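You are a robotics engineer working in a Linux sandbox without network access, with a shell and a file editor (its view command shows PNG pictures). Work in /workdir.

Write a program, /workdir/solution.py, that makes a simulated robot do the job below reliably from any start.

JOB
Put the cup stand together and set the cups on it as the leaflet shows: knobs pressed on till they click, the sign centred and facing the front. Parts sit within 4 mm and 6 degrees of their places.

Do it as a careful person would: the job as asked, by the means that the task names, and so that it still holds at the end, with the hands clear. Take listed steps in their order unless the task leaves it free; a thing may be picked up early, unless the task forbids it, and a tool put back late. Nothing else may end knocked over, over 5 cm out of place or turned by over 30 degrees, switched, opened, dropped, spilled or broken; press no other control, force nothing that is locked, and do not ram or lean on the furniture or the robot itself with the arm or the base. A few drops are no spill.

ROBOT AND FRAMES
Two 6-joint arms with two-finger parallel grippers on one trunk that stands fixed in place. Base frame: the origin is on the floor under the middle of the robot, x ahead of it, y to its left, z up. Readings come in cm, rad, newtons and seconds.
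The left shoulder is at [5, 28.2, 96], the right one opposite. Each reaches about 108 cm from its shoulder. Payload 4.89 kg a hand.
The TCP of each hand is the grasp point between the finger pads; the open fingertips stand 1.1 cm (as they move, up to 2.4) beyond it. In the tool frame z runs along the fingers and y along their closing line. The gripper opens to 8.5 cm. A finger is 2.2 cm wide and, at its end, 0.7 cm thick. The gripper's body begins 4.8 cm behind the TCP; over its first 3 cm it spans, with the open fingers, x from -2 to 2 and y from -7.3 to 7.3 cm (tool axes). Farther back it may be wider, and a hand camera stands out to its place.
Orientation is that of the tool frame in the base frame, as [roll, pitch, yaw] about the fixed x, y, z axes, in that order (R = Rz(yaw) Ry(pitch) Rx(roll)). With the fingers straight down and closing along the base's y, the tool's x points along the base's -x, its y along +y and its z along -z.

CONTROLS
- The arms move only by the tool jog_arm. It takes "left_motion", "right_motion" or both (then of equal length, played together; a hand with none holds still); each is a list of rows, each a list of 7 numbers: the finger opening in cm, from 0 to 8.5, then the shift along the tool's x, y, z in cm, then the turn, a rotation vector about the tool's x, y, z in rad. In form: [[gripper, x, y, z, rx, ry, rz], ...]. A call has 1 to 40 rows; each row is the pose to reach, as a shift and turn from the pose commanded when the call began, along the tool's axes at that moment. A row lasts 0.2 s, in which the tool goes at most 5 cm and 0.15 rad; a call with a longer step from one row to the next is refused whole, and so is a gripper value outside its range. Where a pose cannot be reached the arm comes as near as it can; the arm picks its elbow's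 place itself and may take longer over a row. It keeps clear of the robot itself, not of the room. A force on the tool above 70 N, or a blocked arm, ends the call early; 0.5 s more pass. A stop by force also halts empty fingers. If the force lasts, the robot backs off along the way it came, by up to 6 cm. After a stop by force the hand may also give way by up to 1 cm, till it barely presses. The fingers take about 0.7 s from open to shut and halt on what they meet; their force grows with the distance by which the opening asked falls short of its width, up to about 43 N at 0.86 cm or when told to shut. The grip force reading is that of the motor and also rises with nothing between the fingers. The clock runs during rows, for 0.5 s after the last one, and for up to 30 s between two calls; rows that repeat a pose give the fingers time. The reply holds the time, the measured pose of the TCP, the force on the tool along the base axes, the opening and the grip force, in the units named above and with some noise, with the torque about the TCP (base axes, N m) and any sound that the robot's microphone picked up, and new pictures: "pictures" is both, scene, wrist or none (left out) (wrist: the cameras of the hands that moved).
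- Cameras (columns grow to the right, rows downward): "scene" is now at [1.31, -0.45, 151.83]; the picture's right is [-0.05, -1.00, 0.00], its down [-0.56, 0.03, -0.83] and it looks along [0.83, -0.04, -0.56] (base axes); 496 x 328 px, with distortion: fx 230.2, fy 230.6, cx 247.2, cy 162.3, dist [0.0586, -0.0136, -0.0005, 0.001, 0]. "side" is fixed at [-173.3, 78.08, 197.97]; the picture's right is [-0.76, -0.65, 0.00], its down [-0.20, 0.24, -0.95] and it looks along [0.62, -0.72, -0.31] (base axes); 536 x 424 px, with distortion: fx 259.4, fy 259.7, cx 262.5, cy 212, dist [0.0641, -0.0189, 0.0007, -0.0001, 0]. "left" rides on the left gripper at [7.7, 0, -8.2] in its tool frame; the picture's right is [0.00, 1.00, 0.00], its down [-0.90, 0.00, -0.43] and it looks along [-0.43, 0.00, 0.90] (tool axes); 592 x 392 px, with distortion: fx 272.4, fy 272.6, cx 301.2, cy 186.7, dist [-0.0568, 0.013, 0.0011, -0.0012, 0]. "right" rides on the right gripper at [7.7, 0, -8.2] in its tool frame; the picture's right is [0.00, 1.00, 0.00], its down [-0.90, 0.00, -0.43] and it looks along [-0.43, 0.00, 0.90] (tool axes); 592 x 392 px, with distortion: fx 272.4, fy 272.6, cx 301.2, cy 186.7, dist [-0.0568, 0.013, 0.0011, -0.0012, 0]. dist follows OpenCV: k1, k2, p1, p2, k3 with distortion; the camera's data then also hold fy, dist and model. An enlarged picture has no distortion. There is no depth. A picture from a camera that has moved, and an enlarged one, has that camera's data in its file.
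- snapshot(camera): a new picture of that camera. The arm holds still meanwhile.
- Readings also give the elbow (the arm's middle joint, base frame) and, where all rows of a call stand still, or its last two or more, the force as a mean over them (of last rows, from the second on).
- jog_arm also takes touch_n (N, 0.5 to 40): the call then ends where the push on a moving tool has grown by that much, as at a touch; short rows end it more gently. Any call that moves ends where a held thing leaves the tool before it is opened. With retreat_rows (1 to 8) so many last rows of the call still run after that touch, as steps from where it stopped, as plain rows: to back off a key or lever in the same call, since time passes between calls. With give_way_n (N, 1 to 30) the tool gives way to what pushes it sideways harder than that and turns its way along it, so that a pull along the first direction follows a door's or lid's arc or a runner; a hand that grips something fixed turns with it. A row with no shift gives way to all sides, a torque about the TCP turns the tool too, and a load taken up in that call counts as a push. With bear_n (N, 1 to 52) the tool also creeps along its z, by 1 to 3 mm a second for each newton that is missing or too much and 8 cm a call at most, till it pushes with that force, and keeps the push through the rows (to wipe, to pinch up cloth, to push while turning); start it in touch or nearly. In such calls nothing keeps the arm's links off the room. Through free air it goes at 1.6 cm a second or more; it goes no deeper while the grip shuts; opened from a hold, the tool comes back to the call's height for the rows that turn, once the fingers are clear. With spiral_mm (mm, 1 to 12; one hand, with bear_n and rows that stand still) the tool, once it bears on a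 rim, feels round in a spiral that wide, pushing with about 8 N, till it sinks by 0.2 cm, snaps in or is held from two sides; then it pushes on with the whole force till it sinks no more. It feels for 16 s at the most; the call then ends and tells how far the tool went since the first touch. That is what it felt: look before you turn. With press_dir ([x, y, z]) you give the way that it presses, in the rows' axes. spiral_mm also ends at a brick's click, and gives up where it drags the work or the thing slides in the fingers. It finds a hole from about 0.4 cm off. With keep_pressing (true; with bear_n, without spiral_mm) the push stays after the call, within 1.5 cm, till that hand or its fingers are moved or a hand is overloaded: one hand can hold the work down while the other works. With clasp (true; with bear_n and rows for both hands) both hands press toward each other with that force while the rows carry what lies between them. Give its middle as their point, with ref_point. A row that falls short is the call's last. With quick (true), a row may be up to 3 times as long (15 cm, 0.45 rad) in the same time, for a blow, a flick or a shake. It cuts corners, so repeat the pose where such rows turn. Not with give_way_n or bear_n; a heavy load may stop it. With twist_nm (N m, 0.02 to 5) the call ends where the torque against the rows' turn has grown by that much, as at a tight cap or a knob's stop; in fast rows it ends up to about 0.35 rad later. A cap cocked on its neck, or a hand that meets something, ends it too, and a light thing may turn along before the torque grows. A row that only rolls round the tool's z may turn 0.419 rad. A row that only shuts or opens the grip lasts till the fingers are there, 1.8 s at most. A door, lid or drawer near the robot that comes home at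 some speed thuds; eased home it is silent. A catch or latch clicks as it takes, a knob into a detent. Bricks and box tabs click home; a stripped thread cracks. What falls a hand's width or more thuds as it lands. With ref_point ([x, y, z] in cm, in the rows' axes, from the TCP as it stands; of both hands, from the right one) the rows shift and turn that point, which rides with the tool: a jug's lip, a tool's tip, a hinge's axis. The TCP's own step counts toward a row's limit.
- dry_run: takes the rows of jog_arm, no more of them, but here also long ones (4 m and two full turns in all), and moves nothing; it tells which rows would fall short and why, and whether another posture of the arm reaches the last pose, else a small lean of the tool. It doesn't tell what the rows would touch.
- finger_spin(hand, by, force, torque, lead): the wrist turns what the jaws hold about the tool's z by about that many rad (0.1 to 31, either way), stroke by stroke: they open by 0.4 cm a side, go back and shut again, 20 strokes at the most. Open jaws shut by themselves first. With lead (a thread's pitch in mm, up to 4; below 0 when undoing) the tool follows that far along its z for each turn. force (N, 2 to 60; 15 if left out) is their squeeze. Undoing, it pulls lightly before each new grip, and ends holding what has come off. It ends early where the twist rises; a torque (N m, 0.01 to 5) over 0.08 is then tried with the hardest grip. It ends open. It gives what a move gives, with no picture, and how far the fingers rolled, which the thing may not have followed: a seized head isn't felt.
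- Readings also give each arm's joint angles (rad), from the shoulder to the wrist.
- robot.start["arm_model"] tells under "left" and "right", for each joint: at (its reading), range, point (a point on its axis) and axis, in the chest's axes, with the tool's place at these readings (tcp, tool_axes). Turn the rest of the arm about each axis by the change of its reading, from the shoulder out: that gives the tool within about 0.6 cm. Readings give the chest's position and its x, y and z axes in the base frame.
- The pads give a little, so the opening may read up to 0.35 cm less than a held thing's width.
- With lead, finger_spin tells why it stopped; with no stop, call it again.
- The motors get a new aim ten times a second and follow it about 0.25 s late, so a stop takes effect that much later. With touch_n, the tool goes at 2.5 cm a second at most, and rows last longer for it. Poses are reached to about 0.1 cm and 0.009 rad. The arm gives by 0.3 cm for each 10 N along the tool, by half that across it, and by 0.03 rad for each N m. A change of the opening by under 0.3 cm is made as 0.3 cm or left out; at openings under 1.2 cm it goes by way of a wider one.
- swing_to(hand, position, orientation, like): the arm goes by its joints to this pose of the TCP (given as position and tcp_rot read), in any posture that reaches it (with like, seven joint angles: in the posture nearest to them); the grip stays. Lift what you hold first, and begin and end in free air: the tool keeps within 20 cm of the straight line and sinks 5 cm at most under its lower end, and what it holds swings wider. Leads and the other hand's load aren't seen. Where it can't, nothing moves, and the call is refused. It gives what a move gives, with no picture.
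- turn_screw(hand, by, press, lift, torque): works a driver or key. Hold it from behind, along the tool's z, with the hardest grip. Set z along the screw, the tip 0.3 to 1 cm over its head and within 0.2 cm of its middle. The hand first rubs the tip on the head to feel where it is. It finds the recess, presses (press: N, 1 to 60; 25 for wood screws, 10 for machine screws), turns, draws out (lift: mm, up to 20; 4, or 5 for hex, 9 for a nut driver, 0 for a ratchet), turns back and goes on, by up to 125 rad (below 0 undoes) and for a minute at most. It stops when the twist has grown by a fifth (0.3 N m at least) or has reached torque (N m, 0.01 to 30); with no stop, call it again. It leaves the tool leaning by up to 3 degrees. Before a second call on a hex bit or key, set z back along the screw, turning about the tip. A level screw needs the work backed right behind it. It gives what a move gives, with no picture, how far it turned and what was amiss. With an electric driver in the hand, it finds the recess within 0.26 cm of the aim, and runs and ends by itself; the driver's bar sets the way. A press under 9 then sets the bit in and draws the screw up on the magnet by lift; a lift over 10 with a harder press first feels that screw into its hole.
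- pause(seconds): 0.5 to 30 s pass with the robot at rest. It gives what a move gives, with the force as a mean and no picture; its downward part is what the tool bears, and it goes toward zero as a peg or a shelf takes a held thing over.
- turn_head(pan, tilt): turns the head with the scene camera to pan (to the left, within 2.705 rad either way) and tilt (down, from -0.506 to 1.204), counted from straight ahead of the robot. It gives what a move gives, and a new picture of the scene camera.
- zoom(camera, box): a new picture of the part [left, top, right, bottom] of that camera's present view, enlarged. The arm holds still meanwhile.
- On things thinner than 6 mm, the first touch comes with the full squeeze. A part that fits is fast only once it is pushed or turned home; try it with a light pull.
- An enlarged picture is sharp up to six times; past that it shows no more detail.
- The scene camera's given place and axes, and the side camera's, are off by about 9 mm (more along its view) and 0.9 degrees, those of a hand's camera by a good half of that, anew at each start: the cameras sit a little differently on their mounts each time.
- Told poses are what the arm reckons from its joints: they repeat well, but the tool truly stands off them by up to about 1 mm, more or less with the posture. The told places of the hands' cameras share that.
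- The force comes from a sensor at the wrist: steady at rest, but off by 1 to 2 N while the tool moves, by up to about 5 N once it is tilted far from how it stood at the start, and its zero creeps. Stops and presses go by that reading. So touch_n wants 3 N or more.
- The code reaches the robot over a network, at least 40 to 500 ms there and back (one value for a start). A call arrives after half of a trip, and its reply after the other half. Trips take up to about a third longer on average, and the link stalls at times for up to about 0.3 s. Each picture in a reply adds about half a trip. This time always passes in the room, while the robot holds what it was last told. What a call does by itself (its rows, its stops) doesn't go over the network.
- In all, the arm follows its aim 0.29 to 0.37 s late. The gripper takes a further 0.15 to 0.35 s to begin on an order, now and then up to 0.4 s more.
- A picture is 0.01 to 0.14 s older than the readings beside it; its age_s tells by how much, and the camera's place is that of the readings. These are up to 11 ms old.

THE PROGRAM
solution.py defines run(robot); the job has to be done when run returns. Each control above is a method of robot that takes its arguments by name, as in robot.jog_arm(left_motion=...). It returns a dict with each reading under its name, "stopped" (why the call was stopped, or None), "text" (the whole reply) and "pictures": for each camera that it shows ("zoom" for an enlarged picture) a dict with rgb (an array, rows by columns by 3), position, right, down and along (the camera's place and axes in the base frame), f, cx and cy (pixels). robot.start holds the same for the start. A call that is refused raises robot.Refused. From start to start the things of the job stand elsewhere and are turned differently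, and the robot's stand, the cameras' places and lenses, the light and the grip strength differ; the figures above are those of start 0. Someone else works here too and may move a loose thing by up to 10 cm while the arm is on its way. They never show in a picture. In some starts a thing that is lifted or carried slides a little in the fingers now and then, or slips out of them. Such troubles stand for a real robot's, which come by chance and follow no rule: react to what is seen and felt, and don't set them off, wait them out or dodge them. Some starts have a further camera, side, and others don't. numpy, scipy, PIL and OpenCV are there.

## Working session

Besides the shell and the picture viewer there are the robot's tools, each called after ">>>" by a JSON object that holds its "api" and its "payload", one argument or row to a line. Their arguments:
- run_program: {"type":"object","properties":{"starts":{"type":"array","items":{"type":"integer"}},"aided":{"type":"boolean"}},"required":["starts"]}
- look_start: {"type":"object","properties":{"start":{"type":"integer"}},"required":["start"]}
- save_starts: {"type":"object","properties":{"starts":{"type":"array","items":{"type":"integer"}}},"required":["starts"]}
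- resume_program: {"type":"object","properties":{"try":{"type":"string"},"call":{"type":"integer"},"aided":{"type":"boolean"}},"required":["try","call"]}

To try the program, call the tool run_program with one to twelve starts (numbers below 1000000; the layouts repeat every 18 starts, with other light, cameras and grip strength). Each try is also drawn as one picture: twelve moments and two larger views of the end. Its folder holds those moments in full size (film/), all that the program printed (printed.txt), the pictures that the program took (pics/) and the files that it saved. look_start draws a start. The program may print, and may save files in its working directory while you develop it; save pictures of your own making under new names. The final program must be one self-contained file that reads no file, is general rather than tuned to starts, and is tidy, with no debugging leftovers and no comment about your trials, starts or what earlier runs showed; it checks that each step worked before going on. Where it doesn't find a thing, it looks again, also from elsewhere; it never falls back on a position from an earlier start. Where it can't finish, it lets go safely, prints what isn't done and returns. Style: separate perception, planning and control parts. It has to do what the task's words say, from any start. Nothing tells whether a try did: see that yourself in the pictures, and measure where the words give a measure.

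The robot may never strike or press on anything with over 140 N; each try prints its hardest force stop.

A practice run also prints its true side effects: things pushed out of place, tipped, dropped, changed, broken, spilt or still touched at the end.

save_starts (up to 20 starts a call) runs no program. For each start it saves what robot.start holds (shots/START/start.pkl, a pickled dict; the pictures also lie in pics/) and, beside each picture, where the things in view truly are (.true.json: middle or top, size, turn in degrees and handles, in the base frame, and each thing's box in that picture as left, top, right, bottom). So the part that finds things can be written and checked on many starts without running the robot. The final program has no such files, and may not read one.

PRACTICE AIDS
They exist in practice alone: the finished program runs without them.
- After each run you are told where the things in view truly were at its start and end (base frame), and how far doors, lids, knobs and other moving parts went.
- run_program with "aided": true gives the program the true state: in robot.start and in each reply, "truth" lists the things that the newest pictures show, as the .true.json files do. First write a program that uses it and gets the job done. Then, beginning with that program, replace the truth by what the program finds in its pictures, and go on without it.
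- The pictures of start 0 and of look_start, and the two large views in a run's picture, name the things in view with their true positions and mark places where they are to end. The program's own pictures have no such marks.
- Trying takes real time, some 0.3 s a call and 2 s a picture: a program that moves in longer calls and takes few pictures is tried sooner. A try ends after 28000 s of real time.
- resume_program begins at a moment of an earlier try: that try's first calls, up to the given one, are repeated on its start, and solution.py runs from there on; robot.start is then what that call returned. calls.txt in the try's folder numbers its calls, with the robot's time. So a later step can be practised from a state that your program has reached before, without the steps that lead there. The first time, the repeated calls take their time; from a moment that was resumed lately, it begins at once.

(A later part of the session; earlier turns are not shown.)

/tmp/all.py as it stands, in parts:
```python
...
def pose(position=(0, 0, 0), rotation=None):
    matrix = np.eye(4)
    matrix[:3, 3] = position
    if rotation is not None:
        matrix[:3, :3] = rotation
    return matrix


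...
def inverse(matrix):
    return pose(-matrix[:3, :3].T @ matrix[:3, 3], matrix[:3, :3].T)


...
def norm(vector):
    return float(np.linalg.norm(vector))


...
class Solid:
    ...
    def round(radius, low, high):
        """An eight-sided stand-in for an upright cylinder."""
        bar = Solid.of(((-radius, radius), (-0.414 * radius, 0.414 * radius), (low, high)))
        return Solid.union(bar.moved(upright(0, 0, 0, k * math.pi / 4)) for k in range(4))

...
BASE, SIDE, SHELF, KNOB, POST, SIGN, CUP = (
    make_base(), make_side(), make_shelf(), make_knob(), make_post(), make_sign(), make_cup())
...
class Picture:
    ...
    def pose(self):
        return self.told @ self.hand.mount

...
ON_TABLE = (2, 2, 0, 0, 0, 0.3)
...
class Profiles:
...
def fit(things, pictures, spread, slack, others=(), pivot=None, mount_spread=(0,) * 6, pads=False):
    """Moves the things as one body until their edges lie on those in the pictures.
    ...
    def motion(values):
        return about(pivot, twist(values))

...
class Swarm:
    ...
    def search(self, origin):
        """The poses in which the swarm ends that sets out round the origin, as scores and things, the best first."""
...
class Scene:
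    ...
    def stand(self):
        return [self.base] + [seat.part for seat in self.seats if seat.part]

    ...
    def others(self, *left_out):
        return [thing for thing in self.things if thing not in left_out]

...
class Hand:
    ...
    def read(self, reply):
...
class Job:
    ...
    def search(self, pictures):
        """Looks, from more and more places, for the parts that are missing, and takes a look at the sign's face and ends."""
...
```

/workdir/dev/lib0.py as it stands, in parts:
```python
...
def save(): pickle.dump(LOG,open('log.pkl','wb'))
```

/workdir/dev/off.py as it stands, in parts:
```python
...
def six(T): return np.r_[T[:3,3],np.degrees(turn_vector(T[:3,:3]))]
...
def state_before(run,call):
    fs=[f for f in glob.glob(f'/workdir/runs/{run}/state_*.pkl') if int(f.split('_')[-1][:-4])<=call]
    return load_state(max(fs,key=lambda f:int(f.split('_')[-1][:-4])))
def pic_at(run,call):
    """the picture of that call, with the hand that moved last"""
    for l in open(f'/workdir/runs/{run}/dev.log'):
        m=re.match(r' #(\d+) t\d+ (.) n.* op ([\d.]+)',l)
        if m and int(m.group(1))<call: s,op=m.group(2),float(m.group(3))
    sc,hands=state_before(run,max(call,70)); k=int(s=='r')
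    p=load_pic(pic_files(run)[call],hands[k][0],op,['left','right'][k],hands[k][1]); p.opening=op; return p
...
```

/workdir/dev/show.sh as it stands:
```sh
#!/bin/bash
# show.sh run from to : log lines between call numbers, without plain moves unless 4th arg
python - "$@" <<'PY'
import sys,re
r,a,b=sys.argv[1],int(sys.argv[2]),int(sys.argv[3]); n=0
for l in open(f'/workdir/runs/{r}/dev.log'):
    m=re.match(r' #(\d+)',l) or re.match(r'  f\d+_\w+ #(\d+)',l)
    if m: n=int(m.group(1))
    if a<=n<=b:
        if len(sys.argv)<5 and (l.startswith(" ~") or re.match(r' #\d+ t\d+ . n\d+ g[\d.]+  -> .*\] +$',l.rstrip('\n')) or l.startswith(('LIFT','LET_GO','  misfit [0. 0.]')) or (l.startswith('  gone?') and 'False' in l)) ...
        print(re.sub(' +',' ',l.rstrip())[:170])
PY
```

```bash
cd /workdir; dev/show.sh 028_start223 335 372 all | cut -c1-200; echo ...;  dev/show.sh 028_start223 470 510 | grep -v "cup\|gone" | cut -c1-200; echo; echo ======; dev/show.sh 028_start212 380 410 all | cut -c1-200
```

```text
 #335 t920 r n31 g0.0 {'touch_n': 5.0} -> [ 74.86 -17.81 81.11] op 1.77 F [0.0, 0.5, 0.9] T [-0.07, 0.0, 0.01] stopped in row 23 (right hand): TOUCH
 #336 t922 r n7 g0.0 {'bear_n': 20} -> [ 74.93 -17.78 80.78] op 1.77 F [-3.1, -0.6, 16.1] T [-0.08, 0.05, -0.02] {'heard': 'snap'}
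 SEATED knob right True 2 [-0. 0.07 -0.19] toolx [ 0. -1. 0.]
 #337 t924 r n1 g3.5 -> [ 74.93 -17.79 80.77] op 3.52 F [-0.1, 0.8, 0.3] T [-0.11, 0.02, 0.0]
 #338 t926 r n6 g3.5 -> [ 74.83 -17.78 84.47] op 3.52 F [0.0, 0.4, -0.9] T [-0.05, 0.01, -0.02]
FILL post [-10. 9.7 0.4]
BRING post right cost 7.8 grip [-0. -0.26 18.04] tilt 0.45 post [-10. 9.7 0.4]
TAKE post right cost 7.8 grip [-0. -0.26 18.04] tilt 0.45
 #339 t935 r n15 g3.3 -> [ 82.57 -31.44 95.9 ] op 3.24 F [-1.0, 0.5, -0.2] T [-0.09, -0.09, -0.02]
 f062_post #340 sup 0.92/0.91 n 63 d [ 0.1 0.54 0. 0. 0. -7.98] OK
 #341 t938 r n8 g3.3 -> [ 83.04 -31.48 94.39] op 3.24 F [-1.5, 0.0, -0.1] T [-0.01, -0.15, 0.0]
 #342 t939 r n6 g3.3 {'touch_n': 5.0} -> [ 83.09 -31.49 91.43] op 3.24 F [-1.2, 0.6, -0.5] T [-0.11, -0.14, -0.04]
 #343 t941 r n1 g0.0 -> [ 83.09 -31.5 91.44] op 1.63 F [-1.3, 0.5, -0.2] T [-0.02, -0.16, 0.04]
LIFT
 #344 t944 r n9 g0.0 -> [ 83.09 -31.39 95. ] op 1.61 F [-1.3, 0.3, -4.7] T [-0.06, 0.05, 0.01]
 #345 t952 r n31 g0.0 -> [ 90. 1.19 107.37] op 1.61 F [-1.6, -1.1, -4.3] T [-0.31, 0.08, -0.17]
 #346 t954 r n14 g0.0 {'touch_n': 12.5} -> [ 90.61 1.63 105.74] op 1.61 F [-0.2, -0.3, -2.0] T [-0.27, -0.16, -0.14] stopped in row 3 (right hand): TOUCH
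SETBACK stopped in row 3 (right hand): the force on the tool changed by as much as was asked; the commanded pose now lies on the row's line, as far along as the tool got
LAY_DOWN
 #347 t955 r n1 g0.0 -> [ 90.6 1.62 105.75] op 1.61 F [-0.4, -0.2, -2.3] T [-0.26, -0.15, -0.14]
 #348 t958 r n4 g0.0 -> [ 90.45 1.63 108.63] op 1.61 F [-1.5, -0.6, -5.0] T [-0.26, 0.01, -0.14]
PUT_DOWN [ 83.33 -31.53 73.4 ]
 #349 t965 r n27 g0.0 -> [ 83.05 -31.39 108.67] op 1.61 F [-1.1, 0.1, -1.5] T [-0.07, -0.18, -0.01]
 #350 t971 r n7 g0.0 {'touch_n': 12.5} -> [ 83.09 -31.43 94.72] op 1.61 F [-1.3, 0.4, -1.0] T [-0.07, -0.17, -0.01]
 f063_heldpost #351 sup 0.96/0.94 n 52 d [ 0.44 -0.01 -0.2 -0.11 10.68 0.06] OK
 #352 t977 r n21 g0.0 -> [ 83.23 -31.48 94.62] op 1.61 F [-1.7, 0.2, -1.4] T [-0.08, -0.24, -0.01]
 #353 t978 r n2 g0.0 -> [ 83.22 -31.5 94.7 ] op 1.61 F [-2.0, 0.1, -1.1] T [-0.06, -0.25, 0.01]
 #354 t979 r n2 g0.0 -> [ 83.33 -31.58 94.71] op 1.61 F [-2.0, 0.1, -1.3] T [-0.05, -0.25, 0.03]
 #355 t981 r n4 g0.0 -> [ 83.23 -31.49 94.69] op 1.61 F [-2.2, 0.2, -1.1] T [-0.06, -0.26, 0.0]
 #356 t982 r n2 g0.0 -> [ 83.24 -31.49 94.68] op 1.61 F [-2.2, 0.1, -1.4] T [-0.06, -0.29, 0.01]
 #357 t983 r n2 g0.0 -> [ 83.34 -31.49 94.68] op 1.61 F [-2.0, 0.0, -1.3] T [-0.05, -0.26, 0.04]
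 ~358 t986 r n9 g0.0 {'touch_n': 5.0} -> [ 83.34 -31.48 94.02] op 1.61 F [-1.5, 0.1, -0.6] T [-0.07, -0.33, 0.0] stopped in row 9 (right hand): TOUCH
 peck #357-358 at [-0.04 -0.07 3.32] h 2.66 end [-0.04 -0.04 2.66] F [-1.5 0.1 -0.6] Ty -0.34 T
 #359 t988 r n7 g0.0 -> [ 83.36 -31.46 96.33] op 1.61 F [-1.6, 0.1, -1.4] T [-0.05, -0.21, -0.01]
 #360 t989 r n3 g0.0 -> [ 83.1 -31.58 96.33] op 1.61 F [-1.3, 0.7, -1.5] T [-0.14, -0.19, -0.05]
 #361 t991 r n2 g0.0 -> [ 83.11 -31.39 96.32] op 1.61 F [-1.7, 0.0, -1.5] T [-0.04, -0.24, 0.01]
 #362 t992 r n3 g0.0 -> [ 83.1 -31.48 96.32] op 1.61 F [-1.4, 0.2, -1.3] T [-0.06, -0.19, -0.03]
 ~363 t997 r n23 g0.0 {'touch_n': 5.0} -> [ 83.12 -31.47 94.03] op 1.61 F [-1.2, 0.3, 0.2] T [-0.08, -0.21, -0.02] stopped in row 23 (right hand): TOUCH
 peck #362-363 at [-0.05 -0.14 4.96] h 2.67 end [-0.05 -0.09 2.67] F [-1.2 0.3 0.2] Ty -0.22 T
 #364 t1000 r n7 g0.0 -> [ 83.14 -31.47 96.37] op 1.61 F [-1.3, 0.1, -1.5] T [-0.05, -0.21, -0.01]
 #365 t1001 r n2 g0.0 -> [ 83.34 -31.59 96.35] op 1.61 F [-1.6, 0.1, -1.6] T [-0.07, -0.26, 0.01]
 #366 t1002 r n2 g0.0 -> [ 83.45 -31.47 96.33] op 1.61 F [-2.1, 0.1, -0.9] T [-0.06, -0.26, 0.01]
 #367 t1003 r n2 g0.0 -> [ 83.34 -31.58 96.41] op 1.61 F [-2.0, 0.1, -1.7] T [-0.07, -0.31, 0.0]
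 ~368 t1008 r n23 g0.0 {'touch_n': 5.0} -> [ 83.38 -31.56 94.03] op 1.61 F [-1.4, 0.1, -0.3] T [-0.08, -0.25, 0.01] stopped in row 23 (right hand): TOUCH
 peck #367-368 at [0.04 0.1 5.05] h 2.67 end [0.02 0.18 2.67] F [-1.4 0.1 -0.3] Ty -0.26 T
 #369 t1010 r n7 g0.0 -> [ 83.41 -31.58 96.3 ] op 1.61 F [-1.7, 0.3, -1.7] T [-0.08, -0.26, -0.04]
 #370 t1012 r n2 g0.0 -> [ 83.2 -31.67 96.32] op 1.61 F [-1.9, -0.2, -1.2] T [-0.02, -0.25, 0.02]
 ~371 t1017 r n23 g0.0 {'touch_n': 5.0} -> [ 83.2 -31.63 94.03] op 1.61 F [-1.2, 0.1, -0.3] T [-0.08, -0.24, 0.0] stopped in row 23 (right hand): TOUCH
 peck #370-371 at [ 0.13 -0.04 4.96] h 2.67 end [ 0.11 -0.01 2.67] F [-1.2 0.1 -0.3] Ty -0.25 T
 #372 t1019 r n7 g0.0 -> [ 83.21 -31.63 96.33] op 1.61 F [-1.8, 0.2, -1.7] T [-0.09, -0.27, -0.03]
...
 peck #470-471 at [-0.33 -0.4 4.96] h 2.73 end [-0.31 -0.37 2.73] F [-1.3 -0.1 -0.2] Ty -0.26 T
 peck #473-474 at [0.22 0.4 5.03] h 2.64 end [0.2 0.39 2.64] F [-1.5 -0.2 0.3] Ty -0.21 T
 peck #478-479 at [0.02 0.46 4.93] h 2.63 end [0.02 0.49 2.63] F [-1.9 -0.1 0. ] Ty -0.22 T
SETBACK the post cannot be set down
LAY_DOWN
 #482 t1286 r n5 g0.0 {'touch_n': 12.5} -> [81.94 13.09 93.9 ] op 1.61 F [-1.7, 0.5, -0.8] T [-0.08, -0.19, -0.03]
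 #483 t1289 r n14 g0.0 {'touch_n': 5.0} -> [81.85 13.13 90.94] op 1.61 F [-2.0, -0.1, 0.5] T [0.0, -0.14, 0.02] stopped in row 13 (right hand): TOUCH
LOOK_AGAIN
 f064_base #496 sup 0.89/0.83 n 2573 d [-0.06 -0.04 0. 0. 0. 0.3 ] OK
 f065_rack #496 sup 0.37/0.31 n 398 d [-0.21 -0.08 0. 0. 0. 0.38] BAD
 f066_signholder #496 sup 0.56/0.47 n 439 d [ 6.79 -3.31 0. 0. 0. 13.38] OK
SEARCH
FIND_STRAYS post [-10. 9.7 0.4]
 f073_post #502 sup 0.33/0.21 n 239 d [ 0.74 -0.46 0.2 -4.59 2.53 19.69] BAD
 f074_post #502 sup 0.33/0.18 n 218 d [-0.07 -0.36 -0.03 2.76 0.52 -2.62] BAD
 identify post [ 69.3 1.47 77.88 96.92 -14.19 17.63] -> [ 69.3 1.47 77.88 96.92 -14.19 17.63] False
 #505 t1365 l n1 g3.5 {'touch_n': 12.5} -> [94.69 49.44 92.19] op 3.52 F [-0.9, -0.1, -1.2] T [0.01, -0.19, 0.02]
 f075_post #510 sup 0.60/0.46 n 260 d [ -0.18 -1.33 19.09 173.76 46.94 0.91] OK
 f076_post #510 sup 0.56/0.45 n 237 d [-0.04 0.1 -0. -0.07 -0.02 -6.57] OK
 identify post [ 97.66 40.02 73.53 -56. 88.49 87.31] -> [ 98.92 59.11 72.74 27.34 111.41 -112.33] False

======
 #380 t1067 r n30 g0.0 {'touch_n': 5.0} -> [73.29 -7.8 81.34] op 1.76 F [0.0, -0.4, 0.9] T [0.07, 0.03, 0.0] stopped in row 22 (right hand): TOUCH
 #381 t1069 r n7 g0.0 {'bear_n': 20} -> [73.3 -7.76 80.97] op 1.76 F [-2.3, 0.6, 18.9] T [-0.03, -0.13, -0.03] {'heard': 'snap'}
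 SEATED knob right True 2 [-0.04 0.07 -0.25] toolx [ 0. -0.99 -0.15]
 #382 t1071 r n1 g3.5 -> [73.29 -7.76 80.98] op 3.53 F [-1.1, 0.3, 0.0] T [-0.03, -0.15, -0.01]
 #383 t1073 r n6 g3.5 -> [73.31 -7.78 84.47] op 3.53 F [-0.6, -0.1, -1.1] T [0.04, -0.1, -0.03]
FILL post [-10. 9.7 0.4]
BRING post left cost 7.4 grip [-0. -0.26 18.04] tilt 0.45 post [-10. 9.7 0.4]
TAKE post left cost 7.4 grip [-0. -0.26 18.04] tilt 0.45
 #384 t1085 r n16 g3.5 -> [ 50.04 -42.11 114.05] op 3.53 F [-1.1, 0.0, -0.2] T [0.01, -0.14, -0.03]
 #385 t1090 l n21 g3.3 -> [ 80.55 -16.53 96.05] op 3.24 F [0.5, -1.1, 0.1] T [0.14, 0.09, 0.06]
 f073_post #386 sup 0.97/0.96 n 79 d [-0.06 -0.06 0. 0. 0. 0.56] OK
 #387 t1092 l n3 g3.3 -> [ 80.59 -16.53 94.62] op 3.24 F [0.6, -1.3, 0.5] T [0.17, 0.11, 0.06]
 #388 t1094 l n7 g3.3 {'touch_n': 5.0} -> [ 80.5 -16.46 91.55] op 3.24 F [0.8, -1.5, 0.2] T [0.19, 0.11, 0.08]
 #389 t1096 l n1 g0.0 -> [ 80.5 -16.45 91.55] op 1.6 F [0.7, -1.4, 0.5] T [0.18, 0.12, 0.08]
LIFT
 #390 t1098 l n9 g0.0 -> [ 80.52 -16.46 95.15] op 1.6 F [0.5, -1.4, -0.7] T [0.19, 0.04, 0.04]
 #391 t1105 l n28 g0.0 -> [ 90.87 11.71 107.43] op 1.6 F [0.5, -1.6, 0.1] T [0.21, 0.06, 0.07]
 #392 t1111 l n12 g0.0 {'touch_n': 12.5} -> [91.03 11.59 95.81] op 1.6 F [0.9, -1.3, 1.1] T [0.15, 0.02, 0.07] stopped in row 12 (left hand): TOUCH
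SETBACK stopped in row 12 (left hand): the force on the tool changed by as much as was asked; the commanded pose now lies on the row's line, as far along as the tool got
 #393 t1112 l n1 g0.0 -> [91.03 11.6 95.81] op 1.6 F [0.8, -1.3, 0.1] T [0.19, 0.12, 0.07]
 #394 t1114 l n4 g0.0 -> [91.02 11.6 98.83] op 1.6 F [0.9, -1.2, -0.3] T [0.16, 0.14, 0.04]
PUT_DOWN [ 80.78 -16.51 73.54]
 #395 t1121 l n29 g0.0 -> [ 79.25 -15.5 108.82] op 1.6 F [0.6, -1.3, -0.1] T [0.2, 0.09, 0.05]
 #396 t1128 l n8 g0.0 {'touch_n': 12.5} -> [ 80.58 -16.46 94.87] op 1.6 F [0.6, -1.2, -0.1] T [0.15, 0.09, 0.06]
 f074_heldpost #397 sup 0.97/0.93 n 52 d [ 0.22 -0.02 0.58 0.12 1.44 -0.07] OK
 #398 t1130 l n4 g0.0 -> [ 80.46 -16.44 95.42] op 1.6 F [0.1, -1.2, -0.5] T [0.18, 0.2, 0.04]
 #399 t1131 l n2 g0.0 -> [ 80.33 -16.52 95.52] op 1.6 F [0.6, -0.8, -0.1] T [0.18, 0.08, 0.03]
 #400 t1133 l n2 g0.0 -> [ 80.42 -16.48 95.45] op 1.6 F [1.2, -1.5, 0.1] T [0.17, 0.2, 0.06]
 #401 t1134 l n2 g0.0 -> [ 80.44 -16.48 95.45] op 1.6 F [0.8, -1.3, -0.2] T [0.19, 0.12, 0.07]
 #402 t1135 l n2 g0.0 -> [ 80.46 -16.47 95.45] op 1.6 F [1.0, -1.3, -0.3] T [0.18, 0.03, 0.07]
 #403 t1136 l n3 g0.0 -> [ 80.38 -16.46 95.43] op 1.6 F [0.8, -0.6, -0.5] T [0.21, -0.06, 0.06]
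 ~404 t1139 l n9 g0.0 {'touch_n': 5.0} -> [ 80.38 -16.49 94.43] op 1.6 F [0.2, -1.0, 0.4] T [0.15, 0.09, 0.05]
 ~405 t1140 l n2 g0.0 -> [ 80.39 -16.47 94.32] op 1.6 F [0.5, -1.2, 0.3] T [0.17, 0.09, 0.07]
 ~406 t1142 l n2 g0.0 -> [ 80.38 -16.47 94.31] op 1.6 F [0.6, -1.3, 2.6] T [0.17, 0.08, 0.07]
 ~407 t1143 l n2 g0.0 -> [ 80.36 -16.47 94.31] op 1.6 F [0.5, -1.0, 4.6] T [0.15, 0.07, 0.05]
 peck #403-407 at [ 0.06 -0.07 3.26] h 2.15 end [0.1 0. 2.15] F [ 0.5 -1. 4.6] Ty 0.08
 #408 t1144 l n2 g0.0 -> [ 80.35 -16.47 94.39] op 1.6 F [0.3, -1.2, 0.2] T [0.18, 0.09, 0.07]
 #409 t1145 l n2 g0.0 -> [ 80.25 -16.5 94.37] op 1.6 F [0.7, -1.4, 0.2] T [0.09, 0.02, 0.07]
 #410 t1147 l n2 g0.0 -> [ 80.25 -16.5 94.37] op 1.6 F [0.6, -1.7, 0.3] T [0.13, 0.02, 0.09]
```

```bash
cd /workdir/runs/028_start223 && python - <<'E'
from PIL import Image
import glob
fs=[glob.glob(f'f{n:03d}*')[0] for n in (62,63,65)]+[glob.glob(f'../028_start212/f{n:03d}*')[0] for n in (73,74,75)]
ims=[Image.open(f).convert('RGB') for f in fs]
W=640
ims=[i.resize((W,int(i.size[1]*W/i.size[0]))) for i in ims]
H=max(i.size[1] for i in ims)
s=Image.new('RGB',(3*W,2*H))
for k,i in enumerate(ims): s.paste(i,((k%3)*W,(k//3)*H))
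s.save('/tmp/s.png')
E
cd /workdir; grep -h "_post #\|_heldpost" runs/028_start223/dev.log | head -3; dev/show.sh 028_start212 410 640 | grep -v "_cup\|gone" | cut -c1-130 | head -90
```

```text
  f062_post #340 sup 0.92/0.91 n 63 d [ 0.1   0.54  0.    0.    0.   -7.98] OK
  f063_heldpost #351 sup 0.96/0.94 n 52 d [ 0.44 -0.01 -0.2  -0.11 10.68  0.06] OK
  f073_post #502 sup 0.33/0.21 n 239 d [ 0.74 -0.46  0.2  -4.59  2.53 19.69] BAD
 peck #411-415 at [-0.03 -0.18 2.3 ] h 2.16 end [-0.03 -0.18 2.15] F [ 0.5 -1.2 5.6] Ty 0.09
 peck #418-420 at [-0.01 0.16 2.16] h 2.15 end [0.04 0.23 2.15] F [-0.1 -0.7 5.2] Ty 0.13
 peck #424-427 at [ 0.16 -0.06 2.16] h 2.17 end [ 0.14 -0.07 2.17] F [ 0.8 -1.3 6. ] Ty 0.16
 peck #431-434 at [-0.18 0.06 2.14] h 2.14 end [-0.21 0.02 2.14] F [ 1. -2.2 6.7] Ty 0.06
 peck #438-441 at [ 0.14 -0.06 2.15] h 2.15 end [ 0.26 -0.04 2.15] F [ 0.6 -0.2 7.8] Ty 0.12
 peck #445-448 at [-0.16 -0.1 2.14] h 2.13 end [-0.17 -0.09 2.13] F [ 1.2 -2.2 8.7] Ty -0.03
 peck #452-455 at [0.12 0.17 2.11] h 2.12 end [0.21 0.23 2.12] F [ 0.1 -0.7 9.3] Ty 0.06
 peck #459-462 at [-0.2 0.06 2.11] h 2.12 end [-0.13 0.16 2.12] F [-0.4 -1.6 9.6] Ty 0.18
 peck #466-469 at [-0.02 -0.42 2.1 ] h 2.11 end [ 0.04 -0.41 2.1 ] F [ 0.3 -1.2 10.9] Ty 0.13
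 peck #472-475 at [0. 0.31 2.08] h 2.08 end [-0.06 0.38 2.08] F [ 0.1 -0.8 10.7] Ty 0.21
 peck #479-482 at [ 0.13 -0.29 2.07] h 2.07 end [ 0.13 -0.31 2.07] F [ 1. -1.2 12.4] Ty 0.10
 peck #486-489 at [-0.12 -0.32 2.08] h 2.09 end [-0.15 -0.28 2.09] F [ 0.4 -1.7 13.1] Ty 0.08
 peck #493-497 at [0.21 0.32 2.04] h 2.03 end [0.3 0.43 2.03] F [-0.1 -0.1 13.9] Ty 0.12
 peck #501-504 at [-0.05 0.28 2.06] h 2.05 end [-0.11 0.28 2.05] F [ 0. -2.3 16.6] Ty 0.17
 peck #508-511 at [ 0.27 -0.02 2.01] h 2.02 end [0.34 0. 2.02] F [ 1.2 -0.1 15.2] Ty 0.21
 peck #515-518 at [-0.23 0.01 1.99] h 1.98 end [-0.31 -0.02 1.98] F [ 1. -2.6 15.6] Ty 0.10
 peck #522-525 at [-0.06 -0.45 1.97] h 1.97 end [-0. -0.45 1.97] F [ 0.4 -0.6 17.5] Ty 0.09
 peck #529-532 at [ 0.31 -0.02 1.96] h 1.95 end [0.4 0.1 1.95] F [ 0.4 -0.6 16.6] Ty 0.13
 peck #535-538 at [-0.28 -0.13 1.92] h 1.94 end [-0.36 -0.09 1.94] F [ 0.8 -2.5 18.2] Ty 0.11
 peck #542-544 at [0.28 0.14 1.91] h 1.91 end [0.36 0.15 1.91] F [-0.3 0.2 16.7] Ty 0.07
 peck #548-550 at [-0.27 0.1 1.86] h 1.87 end [-0.3 0.11 1.86] F [-0.2 -2.8 13.4] Ty 0.06
 peck #554-556 at [0.06 0.51 1.86] h 1.86 end [0.1 0.54 1.86] F [ 0.2 -0.5 12.6] Ty 0.08
 peck #560-562 at [ 0.15 -0.4 1.84] h 1.83 end [ 0.12 -0.46 1.83] F [ 1.4 -1. 11. ] Ty 0.02
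 peck #566-569 at [-0.18 -0.42 1.84] h 1.82 end [-0.24 -0.37 1.82] F [ 0.2 -2.2 11.4] Ty 0.17
 peck #573-575 at [0.16 0.57 1.84] h 1.84 end [0.2 0.63 1.84] F [ 0.2 -0.7 11.6] Ty 0.16
 peck #579-582 at [-0.18 0.41 1.79] h 1.82 end [-0.24 0.41 1.82] F [ 0.8 -2.3 1.7] Ty -0.01 T
SETBACK the post cannot be set down
LAY_DOWN
 #585 t1386 l n7 g0.0 {'touch_n': 12.5} -> [80.92 23.19 94.66] op 1.6 F [1.0, -1.1, 0.3] T [0.14, 0.16, 0.07]
 #586 t1388 l n14 g0.0 {'touch_n': 5.0} -> [80.92 23.18 93.67] op 1.6 F [1.3, -1.4, 1.2] T [0.18, 0.06, 0.08] stopped in row 6 (le
LAY_DOWN
LOOK_AGAIN
 f075_base #598 sup 0.92/0.85 n 2386 d [-0.13 0.04 0. 0. 0. 0.08] OK
 f076_rack #598 sup 0.91/0.86 n 569 d [-0.06 0.01 0. 0. 0. -0.42] OK
 f077_signholder #598 sup 0.71/0.62 n 486 d [-0.02 0.02 0. 0. 0. 0. ] OK
SEARCH
FIND_STRAYS post [-10. 9.7 0.4]
 f084_post #604 sup 0.34/0.26 n 196 d [-0.14 -0.83 -0.64 -3.11 0.35 -3.11] BAD
 f085_post #604 sup 0.28/0.17 n 204 d [ 0.15 -0.25 -0.24 -1.13 0.22 -5.1 ] BAD
 identify post [ 90.5 -8.55 73.47 -1.27 -0.12 -91.25] -> [ 90.5 -8.55 73.47 -1.27 -0.12 -91.25] False
 f086_post #611 sup 0.96/0.90 n 286 d [ -0.05 -0.04 0.16 -0.04 -0.02 -90.28] OK
 f087_post #611 sup 0.96/0.90 n 286 d [-0. -0. -0. -0. 0. -0.01] OK
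 identify post [80.92 23.29 72.85 0.04 -0.1 -2.54] -> [ 80.86 23.25 73.01 0.06 -0.06 -92.83] True
 face 0.3638572692871094
 f088_sign #614 sup 1.00/1.00 n 110 d [-0.03 0.04 0. 0. 0. 0.02] OK
 things 23 missing [] empty 9
FILL post [-10. 9.7 0.4]
BRING post left cost 4.9 grip [-0. -0.18 17.07] tilt 0.30 post [-10. 9.7 0.4]
TAKE post left cost 4.9 grip [-0. -0.18 17.07] tilt 0.30
 f089_post #617 sup 1.00/1.00 n 90 d [-0.02 -0.04 0. -0. 0. 0.37] OK
 #619 t1493 l n7 g3.3 {'touch_n': 5.0} -> [80.63 23.26 90.04] op 3.31 F [0.4, -0.8, 0.5] T [0.12, 0.08, 0.05]
 #623 t1509 l n12 g0.0 {'touch_n': 12.5} -> [91.23 11.89 93.4 ] op 1.6 F [0.5, -0.9, 0.0] T [0.15, 0.08, 0.05]
LINE_UP post [-10. 9.7 0.4]
 f090_heldpost #624 sup 0.99/0.97 n 34 d [-0. 0. 0.01 -0.02 -0. 0.01] OK
 f091_base #624 sup 0.92/0.91 n 72 d [-0.07 0.08 0. 0. 0. 0.15] OK
INSERT post [-10. 9.7 0.4]
 peck #630-637 at [ 0.03 -0.01 2.81] h 1.56 end [0.04 0. 1.56] F [ 0.3 -0.6 5.7] Ty 0.08
 peck #640-644 at [ 0.02 -0.13 1.51] h -0.01 end [ 0.01 -0.14 -0.01] F [ 0.9 -0.7 1.2] Ty 0.18 T
 SEATED post left True 17 [ 0.03 -0.15 -0.01] toolx [ 0. -0.96 -0.3 ]
```

View /tmp/s.png

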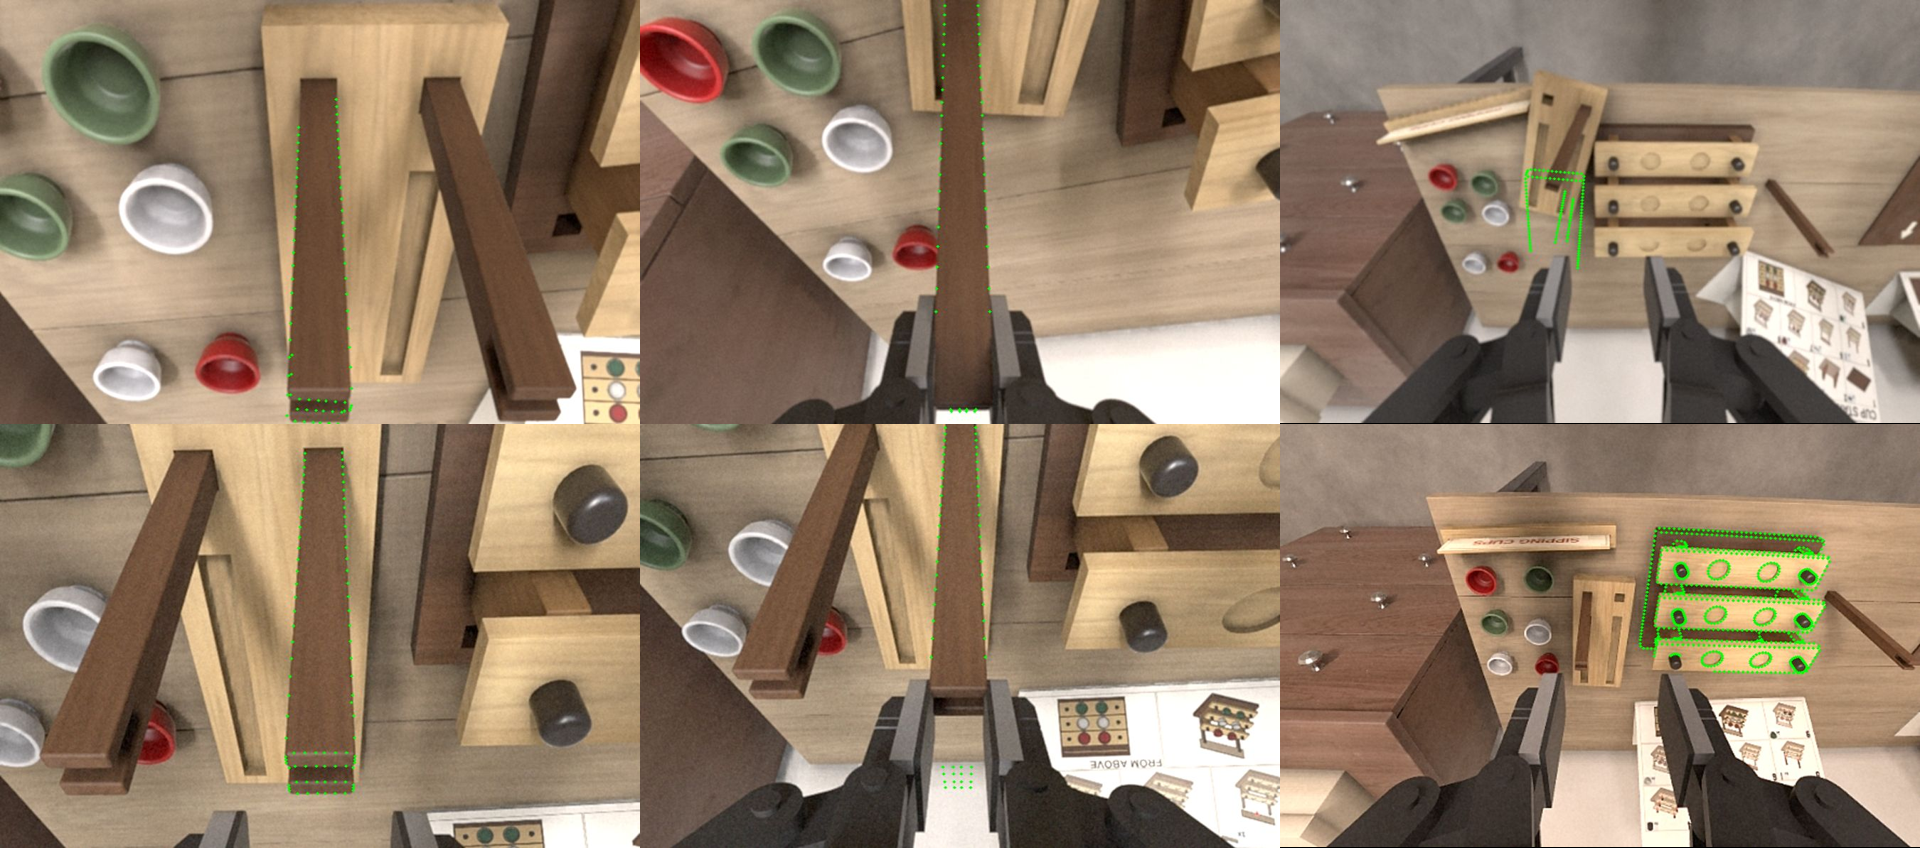

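```bash
cd /workdir/runs && python - <<'E'
import glob,re,collections,numpy as np
np.set_printoptions(precision=2,suppress=True,linewidth=200)
W=collections.defaultdict(list); Y=collections.defaultdict(list)
for r in sorted(glob.glob('02[013-8]_*')):
    try: L=open(r+'/dev.log').read().split('\n')
    except: continue
    part=None
    for i,l in enumerate(L):
        m=re.match(r'TAKE (.*?) (left|right) cost',l)
        if m:
            part=m.group(1).split()[-1]
            for x in L[i+1:i+9]:
                q=re.match(r'  f\d+_(\w+) #(\d+) sup ([\d.]+)/([\d.]+) n \d+ d \[(.*?)\] OK',x)
                if q: Y[part].append((r,q.group(2),float(q.group(3)),np.array(q.group(5).split(),float))); break
        if l.startswith('LIFT'):
            F=lambda x: float(re.search(r'F \[(.*?)\]',x).group(1).split(',')[2])
            try: W[part].append((F(L[i+1])-F(L[i-2]),r,L[i+1].split()[0]))
            except Exception as e: pass
for k,v in W.items():
    a=np.array([x[0] for x in v]); print(k,len(a),'mean %.2f sd %.2f'%(a.mean(),a.std()),[(round(x[0],1),x[1],x[2]) for x in sorted(v)[:5]])
for k in('post','side','sign'):
    v=Y[k]; a=np.array([x[3][[0,1,5]] for x in v]); print(k,len(v),np.percentile(abs(a),[50,90,97],axis=0).T.ravel())
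    for x in sorted(v,key=lambda x:-abs(x[3][5]))[:10]: print('   ',x[0],x[1],x[2],x[3][[0,1,5]])
E
```

```text
knob 849 mean -0.69 sd 0.44 [(-3.0, '025_start187', '#398'), (-2.7, '024_start172', '#275'), (-2.2, '025_start190', '#124'), (-2.0, '025_start184', '#327'), (-2.0, '028_start224', '#248')]
side 171 mean -1.90 sd 0.41 [(-3.0, '020_start131', '#151'), (-3.0, '028_start212', '#149'), (-2.8, '023_start168', '#148'), (-2.7, '028_start220', '#166'), (-2.7, '028_start224', '#104')]
shelf 264 mean -1.43 sd 0.48 [(-2.7, '023_start165', '#269'), (-2.6, '023_start167', '#233'), (-2.5, '023_start164', '#156'), (-2.5, '025_start184', '#242'), (-2.5, '025_start190', '#258')]
post 159 mean -0.99 sd 0.52 [(-4.2, '028_start223', '#344'), (-2.2, '028_start225', '#456'), (-2.1, '028_start224', '#419'), (-2.0, '020_start117', '#418'), (-2.0, '021_start143', '#310')]
sign 82 mean -0.95 sd 0.42 [(-2.2, '028_start224', '#451'), (-1.9, '027_start205', '#449'), (-1.9, '027_start214', '#380'), (-1.8, '027_start209', '#579'), (-1.5, '021_start141', '#392')]
cup 414 mean -0.98 sd 0.45 [(-2.8, '020_start131', '#632'), (-2.5, '028_start225', '#635'), (-2.4, '023_start165', '#522'), (-2.2, '028_start218', '#523'), (-1.9, '027_start213', '#424')]
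post 159 [0.03 0.09 0.13 0.04 0.12 0.17 0.31 0.9  1.45]
    020_start130 610 0.85 [  0.09  -0.07 -13.9 ]
    028_start223 340 0.92 [ 0.1   0.54 -7.98]
    020_start130 567 0.89 [-0.05 -0.06  2.03]
    020_start115 440 0.98 [-0.13  0.05 -1.73]
    027_start209 292 1.0 [-0.06  0.11  1.59]
    028_start224 385 0.97 [0.06 0.11 1.4 ]
    027_start211 408 0.99 [ 0.1  -0.16 -1.36]
    023_start167 406 1.0 [-0.    0.   -1.25]
    024_start173 311 0.94 [-0.15  0.01 -1.24]
    020_start125 406 0.98 [ 0.03  0.02 -1.2 ]
side 171 [0.04 0.1  0.12 0.04 0.1  0.16 0.11 0.25 0.31]
    025_start185 212 0.93 [ 0.08 -0.03 -0.56]
    025_start185 239 0.92 [ 0.08 -0.07 -0.54]
    028_start212 184 0.94 [ 0.01 -0.08  0.39]
    027_start211 117 0.92 [ 0.04 -0.18  0.34]
    023_start163 153 0.94 [-0.01 -0.01 -0.32]
    023_start163 180 0.93 [ 0.    0.01 -0.31]
    024_start180 176 0.91 [ 0.01 -0.01 -0.29]
    020_start115 176 0.92 [ 0.01  0.06 -0.28]
    020_start125 146 0.95 [-0.01  0.02 -0.28]
    023_start161 147 0.92 [ 0.03  0.05 -0.28]
sign 82 [0.07 0.6  1.05 0.05 0.12 0.17 0.1  0.29 0.61]
    025_start188 432 0.63 [-0.35  0.12 -1.04]
    020_start115 583 0.61 [ 0.05 -0.01  1.02]
    020_start115 548 0.83 [ 0.12  0.2  -0.75]
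    023_start166 540 1.0 [ 0.72 -0.06  0.42]
    027_start205 509 0.93 [-0.01  0.01 -0.42]
    028_start212 708 1.0 [-0.13  0.23  0.41]
    020_start129 421 0.97 [-0.16  0.03  0.39]
    028_start224 447 1.0 [-0.13  0.13  0.3 ]
    028_start220 427 0.83 [-0.18  0.06  0.29]
    021_start145 463 0.91 [-0.48 -0.01 -0.26]
```

```bash
cd /workdir; grep -n -B1 -A12 "^def stress_ends" dev/src/*.py; grep -n -A28 "def outline" dev/src/a_geometry.py; sed -n 1,40p dev/src/b_parts.py; sed -n 100,190p dev/src/b_parts.py
```

```text
dev/src/a_geometry.py-214-
dev/src/a_geometry.py:215:def stress_ends(rows, axis):
dev/src/a_geometry.py-216-    """Splits the samples across a long part in three, as they alone tell where it is lengthwise."""
dev/src/a_geometry.py-217-    across = rows[:, EXTENT][:, axis] == 0
dev/src/a_geometry.py-218-    thirds = np.repeat(rows[across], 3, 0)
dev/src/a_geometry.py-219-    thirds[:, MID] += np.tile((-0.8, 0, 0.8), across.sum())[:, None] * thirds[:, EXTENT]
dev/src/a_geometry.py-220-    thirds[:, EXTENT] /= 2
dev/src/a_geometry.py-221-    return np.vstack([rows[~across], thirds])
dev/src/a_geometry.py-222-
dev/src/a_geometry.py-223-
dev/src/a_geometry.py-224-def hollow_edges(x, y, z, weight=1.0, step=0.8):
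dev/src/a_geometry.py-225-    """The rim of a dark rectangular hollow in an upward face."""
dev/src/a_geometry.py-226-    corners = np.array([(x[0], y[0], z), (x[1], y[0], z), (x[1], y[1], z), (x[0], y[1], z)], float)
dev/src/a_geometry.py-227-    return np.vstack([edge(a, b, UP, UP, np.cross(b - a, UP), 1, weight, step)
294:    def outline(self, place, eye):
295-        """The edge samples that show from the eye while the part is at that place."""
296-        eye = apply(inverse(place), eye)
297-        rows = np.vstack([self.edges] + [lathe_edges(c, profile, eye, *rest) for c, profile, *rest in self.lathes])
298-        sight = unit(eye - rows[:, MID])
299-        a, b = (rows[:, FACE_A] * sight).sum(1), (rows[:, FACE_B] * sight).sum(1)
300-        crease = (a > 0) & (b > 0) & ((rows[:, FACE_A] * rows[:, FACE_B]).sum(1) < 0.9)
301-        keep = (np.maximum(a, b) > 0) & ~(crease & (np.minimum(a, b) < 0.25))
302-        rows[crease, TONE] = 0
303-        rows[crease, WEIGHT] *= 0.3
304-        return moved_edges(rows[keep & ~self.screen.hides(eye, rows[:, MID])], place)
305-
306-
307-@dataclass(eq=False)
308-class Thing:
309-    shape: Shape
310-    pose: np.ndarray
311-    colour: str = ""
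312-
313-    @property
314-    def name(self):
315-        return f"{self.colour} {self.shape.name}".strip()
316-
317-    def solid(self):
318-        return self.shape.solid.moved(self.pose)
319-
320-    def corners(self):
321-        return apply(self.pose, self.shape.corners)
322-


# ---- The kit.  In every part's frame, y points to the back of the stand. ----

STEPS = ((-6.0, 3.0), (0.0, 6.5), (6.0, 10.0))
PEG_RADIUS, PEG_HEIGHT = 0.4, 2.2
SLOT_DEPTH = 2.25


def make_base():
    size = ((-13.5, 13.5), (-11.75, 11.75), (0, 2))
    edges = [box_edges(*size, bevel=0.01)]
    for x in (-10, 10):
        edges.append(hollow_edges((x - 0.82, x + 0.82), (-10.52, 7.52), 2))
        edges.append(hollow_edges((x - 0.82, x + 0.82), (8.88, 10.52), 2, step=0.5))
    return Shape("base", Solid.of(size), np.vstack(edges))


def make_side():
    outline = [(-9, 0), (9, 0)] + [(y + end, top) for y, top in STEPS[::-1] for end in (3, -3)]
    treads = [edge((-0.7, y + end, top), (0.7, y + end, top), UP, UP, (0, end, 0), step=0.3)
              for y, top in STEPS for end in (-2.98, 2.98)]
    edges = np.vstack([prism_edges(outline, 0, -0.8, 0.8, bevel=0.02), *treads])
    body = Solid.of(*[((-0.8, 0.8), (y - 3, 9), (0, top)) for y, top in STEPS])
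    pegs = Solid.of(*[((-0.4, 0.4), (y - 0.4, y + 0.4), (top, top + PEG_HEIGHT)) for y, top in STEPS])
    profile = [(PEG_RADIUS, 0), (PEG_RADIUS, PEG_HEIGHT - 0.3), (0.22, PEG_HEIGHT)]
    lathes = [((0, y, top), profile, -1, 1.0, 14) for y, top in STEPS]
    return Shape("side", body + pegs, edges, lathes, body.grown(-0.06) + pegs.grown(-0.14))


def make_shelf():
    size = ((-13, 13), (-2.8, 2.8), (0, 1.2))
    edges = [box_edges(*size, tone=-1, bevel=0.02)]
    for sign in (-1, 1):
        edges.append(ring_edges((10 * sign, 0, 1.2), 0.43, tone=1, count=10))
        edges.append(ring_edges((4 * sign, 0, 1.2), 1.625, weight=0.6))
    return Shape("shelf", Solid.of(size), np.vstack(edges), symmetry=2)


def make_knob():
    POST: [resting(POST, pitch=QUARTER), resting(POST, pitch=QUARTER, spin=QUARTER)],
    SIGN: [resting(SIGN, roll=-QUARTER), resting(SIGN, roll=QUARTER)],
    CUP: [shift(z=-0.45) @ resting(CUP, pitch=1.4), resting(CUP, pitch=math.pi)],
}


@dataclass(eq=False)
class Seat:
    """Where the leaflet puts a part, in the frame of the base, and how deep it goes in.

    A part that leans by more than the seat allows has caught on its rim.
    """
    shape: Shape
    pose: np.ndarray
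    depth: float
    colour: str = ""
    lean: float = 0.06
    part: Thing = None

    @property
    def name(self):
        return f"{self.colour} {self.shape.name}".strip()


def leaflet_steps():
    """The steps of the leaflet, each a list of seats."""
    shelves = [shift(0, y - 1.5, 1.2 + top) for y, top in STEPS]
    steps = [
        [Seat(SIDE, shift(x, -1.5, 1.2), 0.8, lean=0.023) for x in (-10, 10)],
        [Seat(SHELF, shelf, PEG_HEIGHT) for shelf in shelves],
        [Seat(KNOB, shelf @ shift(x, 0, 1.2), 1.0) for shelf in shelves[::-1] for x in (-10, 10)],
        [Seat(POST, shift(x, 9.7, 0.4), 1.6) for x in (-10, 10)],
        [Seat(SIGN, shift(0, 9.7, 19.4 - SLOT_DEPTH), SLOT_DEPTH)],
    ]
    for colour, shelf in zip(("red", "white", "green"), shelves[::-1]):
        steps.append([Seat(CUP, shelf @ shift(x, 0, 0.8), 0.4, colour) for x in (-4, 4)])
    return steps


# ---- The robot ----

SHOULDERS = {"left": np.array([6.0, 42.0, 96.0]), "right": np.array([6.0, -42.0, 96.0])}
UPPER_ARM, FOREARM, WRIST_OFFSET, WRIST_LINK, HAND_LENGTH = 42.5, 39.2, 13.4, 10.0, 24.2
ROLL_LIMIT, SIDEWAYS_LIMIT = 2.95, 0.87
WIDE = 8.5
FINGERS_DOWN = np.diag([-1.0, 1.0, -1.0])
CAMERA = pose((7.68, 0, -8.13), np.array([[0, -0.9032, -0.4293], [1, 0, 0], [0, -0.4293, 0.9032]]))


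def fingertip(opening):
    """How far the fingers reach beyond the TCP."""
    return math.sqrt(5.7 ** 2 - (opening / 2 - 0.63) ** 2) - 3.3


def fingers(opening):
    half, tip = opening / 2, fingertip(opening)
    knuckle = max(half + 3.3, 5.2)
    spans = [((-2, 2), (-3.8, 3.8), (-8, -4.8))]
    for sign in (-1, 1):
        spans += [((-1.1, 1.1), (sign * half, sign * (half + 0.75)), (tip - 0.7, tip)),
                  ((-1.1, 1.1), (sign * half, sign * (half + 1.3)), (tip - 4, tip - 0.7)),
                  ((-1.4, 1.4), (sign * half, sign * (1.1 * half + 2.9)), (tip - 5.8, tip - 3.9)),
                  ((-2, 2), (sign * min(half, 3), sign * knuckle), (tip - 8, tip - 5.8)),
                  ((-2, 2), (sign * min(half, 3), sign * 7), (-8.5, tip - 8))]
    return Solid.of(*spans)


def pad_edges(opening):
    """The edges of the finger pads that the hand's own camera sees."""
    half, tip = opening / 2, fingertip(opening)
    x, y, z = np.eye(3)
    rows = np.vstack([
        edge((1.08, half + 0.17, tip - 3.5), (1.08, half + 0.17, tip - 0.4), x, x, -y, -1, step=0.4),
        edge((1.08, half + 0.72, tip - 3.5), (1.08, half + 0.72, tip - 0.4), x, x, y, step=0.4),
        edge((1.08, half + 0.15, tip - 0.28), (1.08, half + 0.75, tip - 0.28), x, x, z, step=0.15),
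        edge((1.08, half + 0.15, tip - 3.71), (1.08, half + 0.75, tip - 3.71), x, x, -z, -1, step=0.15),
        edge((-1.05, half, tip - 3.4), (-1.05, half, tip - 0.7), x, x, -x, 1, step=0.4)])
    return np.vstack([rows, moved_edges(rows, np.diag([1, -1, 1, 1]))])


HAND_BODY = Solid.of(((-3.8, 3.8), (-3.8, 3.8), (-24, -8)), ((-5.6, -3.3), (-2, 2), (-12.5, -8.2)),
                     ((6.5, 10.1), (-1.9, 1.9), (-11.4, -7.6)), ((3.7, 7), (-0.6, 0.6), (-13, -10)))


def gripper(opening):
    return fingers(opening) + HAND_BODY


def hand_pose(position, yaw=0.0, tilt=0.0):
    """Fingers down, then swung by the tilt away from the camera's side, then turned by the yaw."""
    return pose(position, turn((0, 0, yaw)) @ FINGERS_DOWN @ turn((0, -tilt, 0)))
```

```bash
cd /workdir/dev && cat > t_take.py <<'E'
exec(open('/workdir/dev/off.py').read())
shape={'post':POST,'side':SIDE}[sys.argv[1]]
rows=[]
for run in sorted(r.split('/')[-1] for r in glob.glob('/workdir/runs/02[4578]_*')):
    L=open(f'/workdir/runs/{run}/dev.log').read().split('\n'); n=0
    for i,l in enumerate(L):
        if l.startswith('TAKE '+shape.name):
            q=next((q for q in (re.match(r'  f\d+_(\w+) #(\d+) sup',x) for x in L[i+1:i+9]) if q),None)
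            if not q: continue
            call=int(q.group(2))
            try: sc,_=state_before(run,call); p=pic_at(run,call)
            except Exception as e: continue
            c=[t for t in sc.others(*sc.stand()) if t.shape is shape]
            if not c: continue
            th=min(c,key=lambda t:norm(t.pose[:2,3]-p.tool[:2,3])); P=th.pose; out=[]
            for spread,slack in ((ON_TABLE,.8),((.3,.3,0,0,0,.03),.8),((.3,.3,0,0,0,.03),.4),((2,2,0,0,0,.03),.8)):
                m=fit([th],[p],spread,slack,sc.others(th)); out.append(np.r_[six(inverse(P)@m.motion@P)[[0,1,5]],m.merit])
            out=np.array(out); rows.append(out)
            if np.ptp(out[:,:2],axis=0).max()>.06 or np.ptp(out[:,2])>1.5: print(run,call,*out)
rows=np.array(rows); print(len(rows),rows[:,:,3].mean(0),rows[:,:,3].min(0))
E
python t_take.py post & python t_take.py side > /tmp/side.txt; wait; cat /tmp/side.txt
```

```text
028_start223 340 [ 0.1   0.54 -7.98  0.92] [ 0.06  0.01 -0.56  0.97] [ 0.06  0.01 -0.56  0.97] [0.08 0.55 0.1  0.64]
93 [0.98 0.98 0.98 0.98] [0.92 0.92 0.92 0.64]
98 [0.91 0.91 0.91 0.91] [0.8 0.8 0.8 0.8]
```

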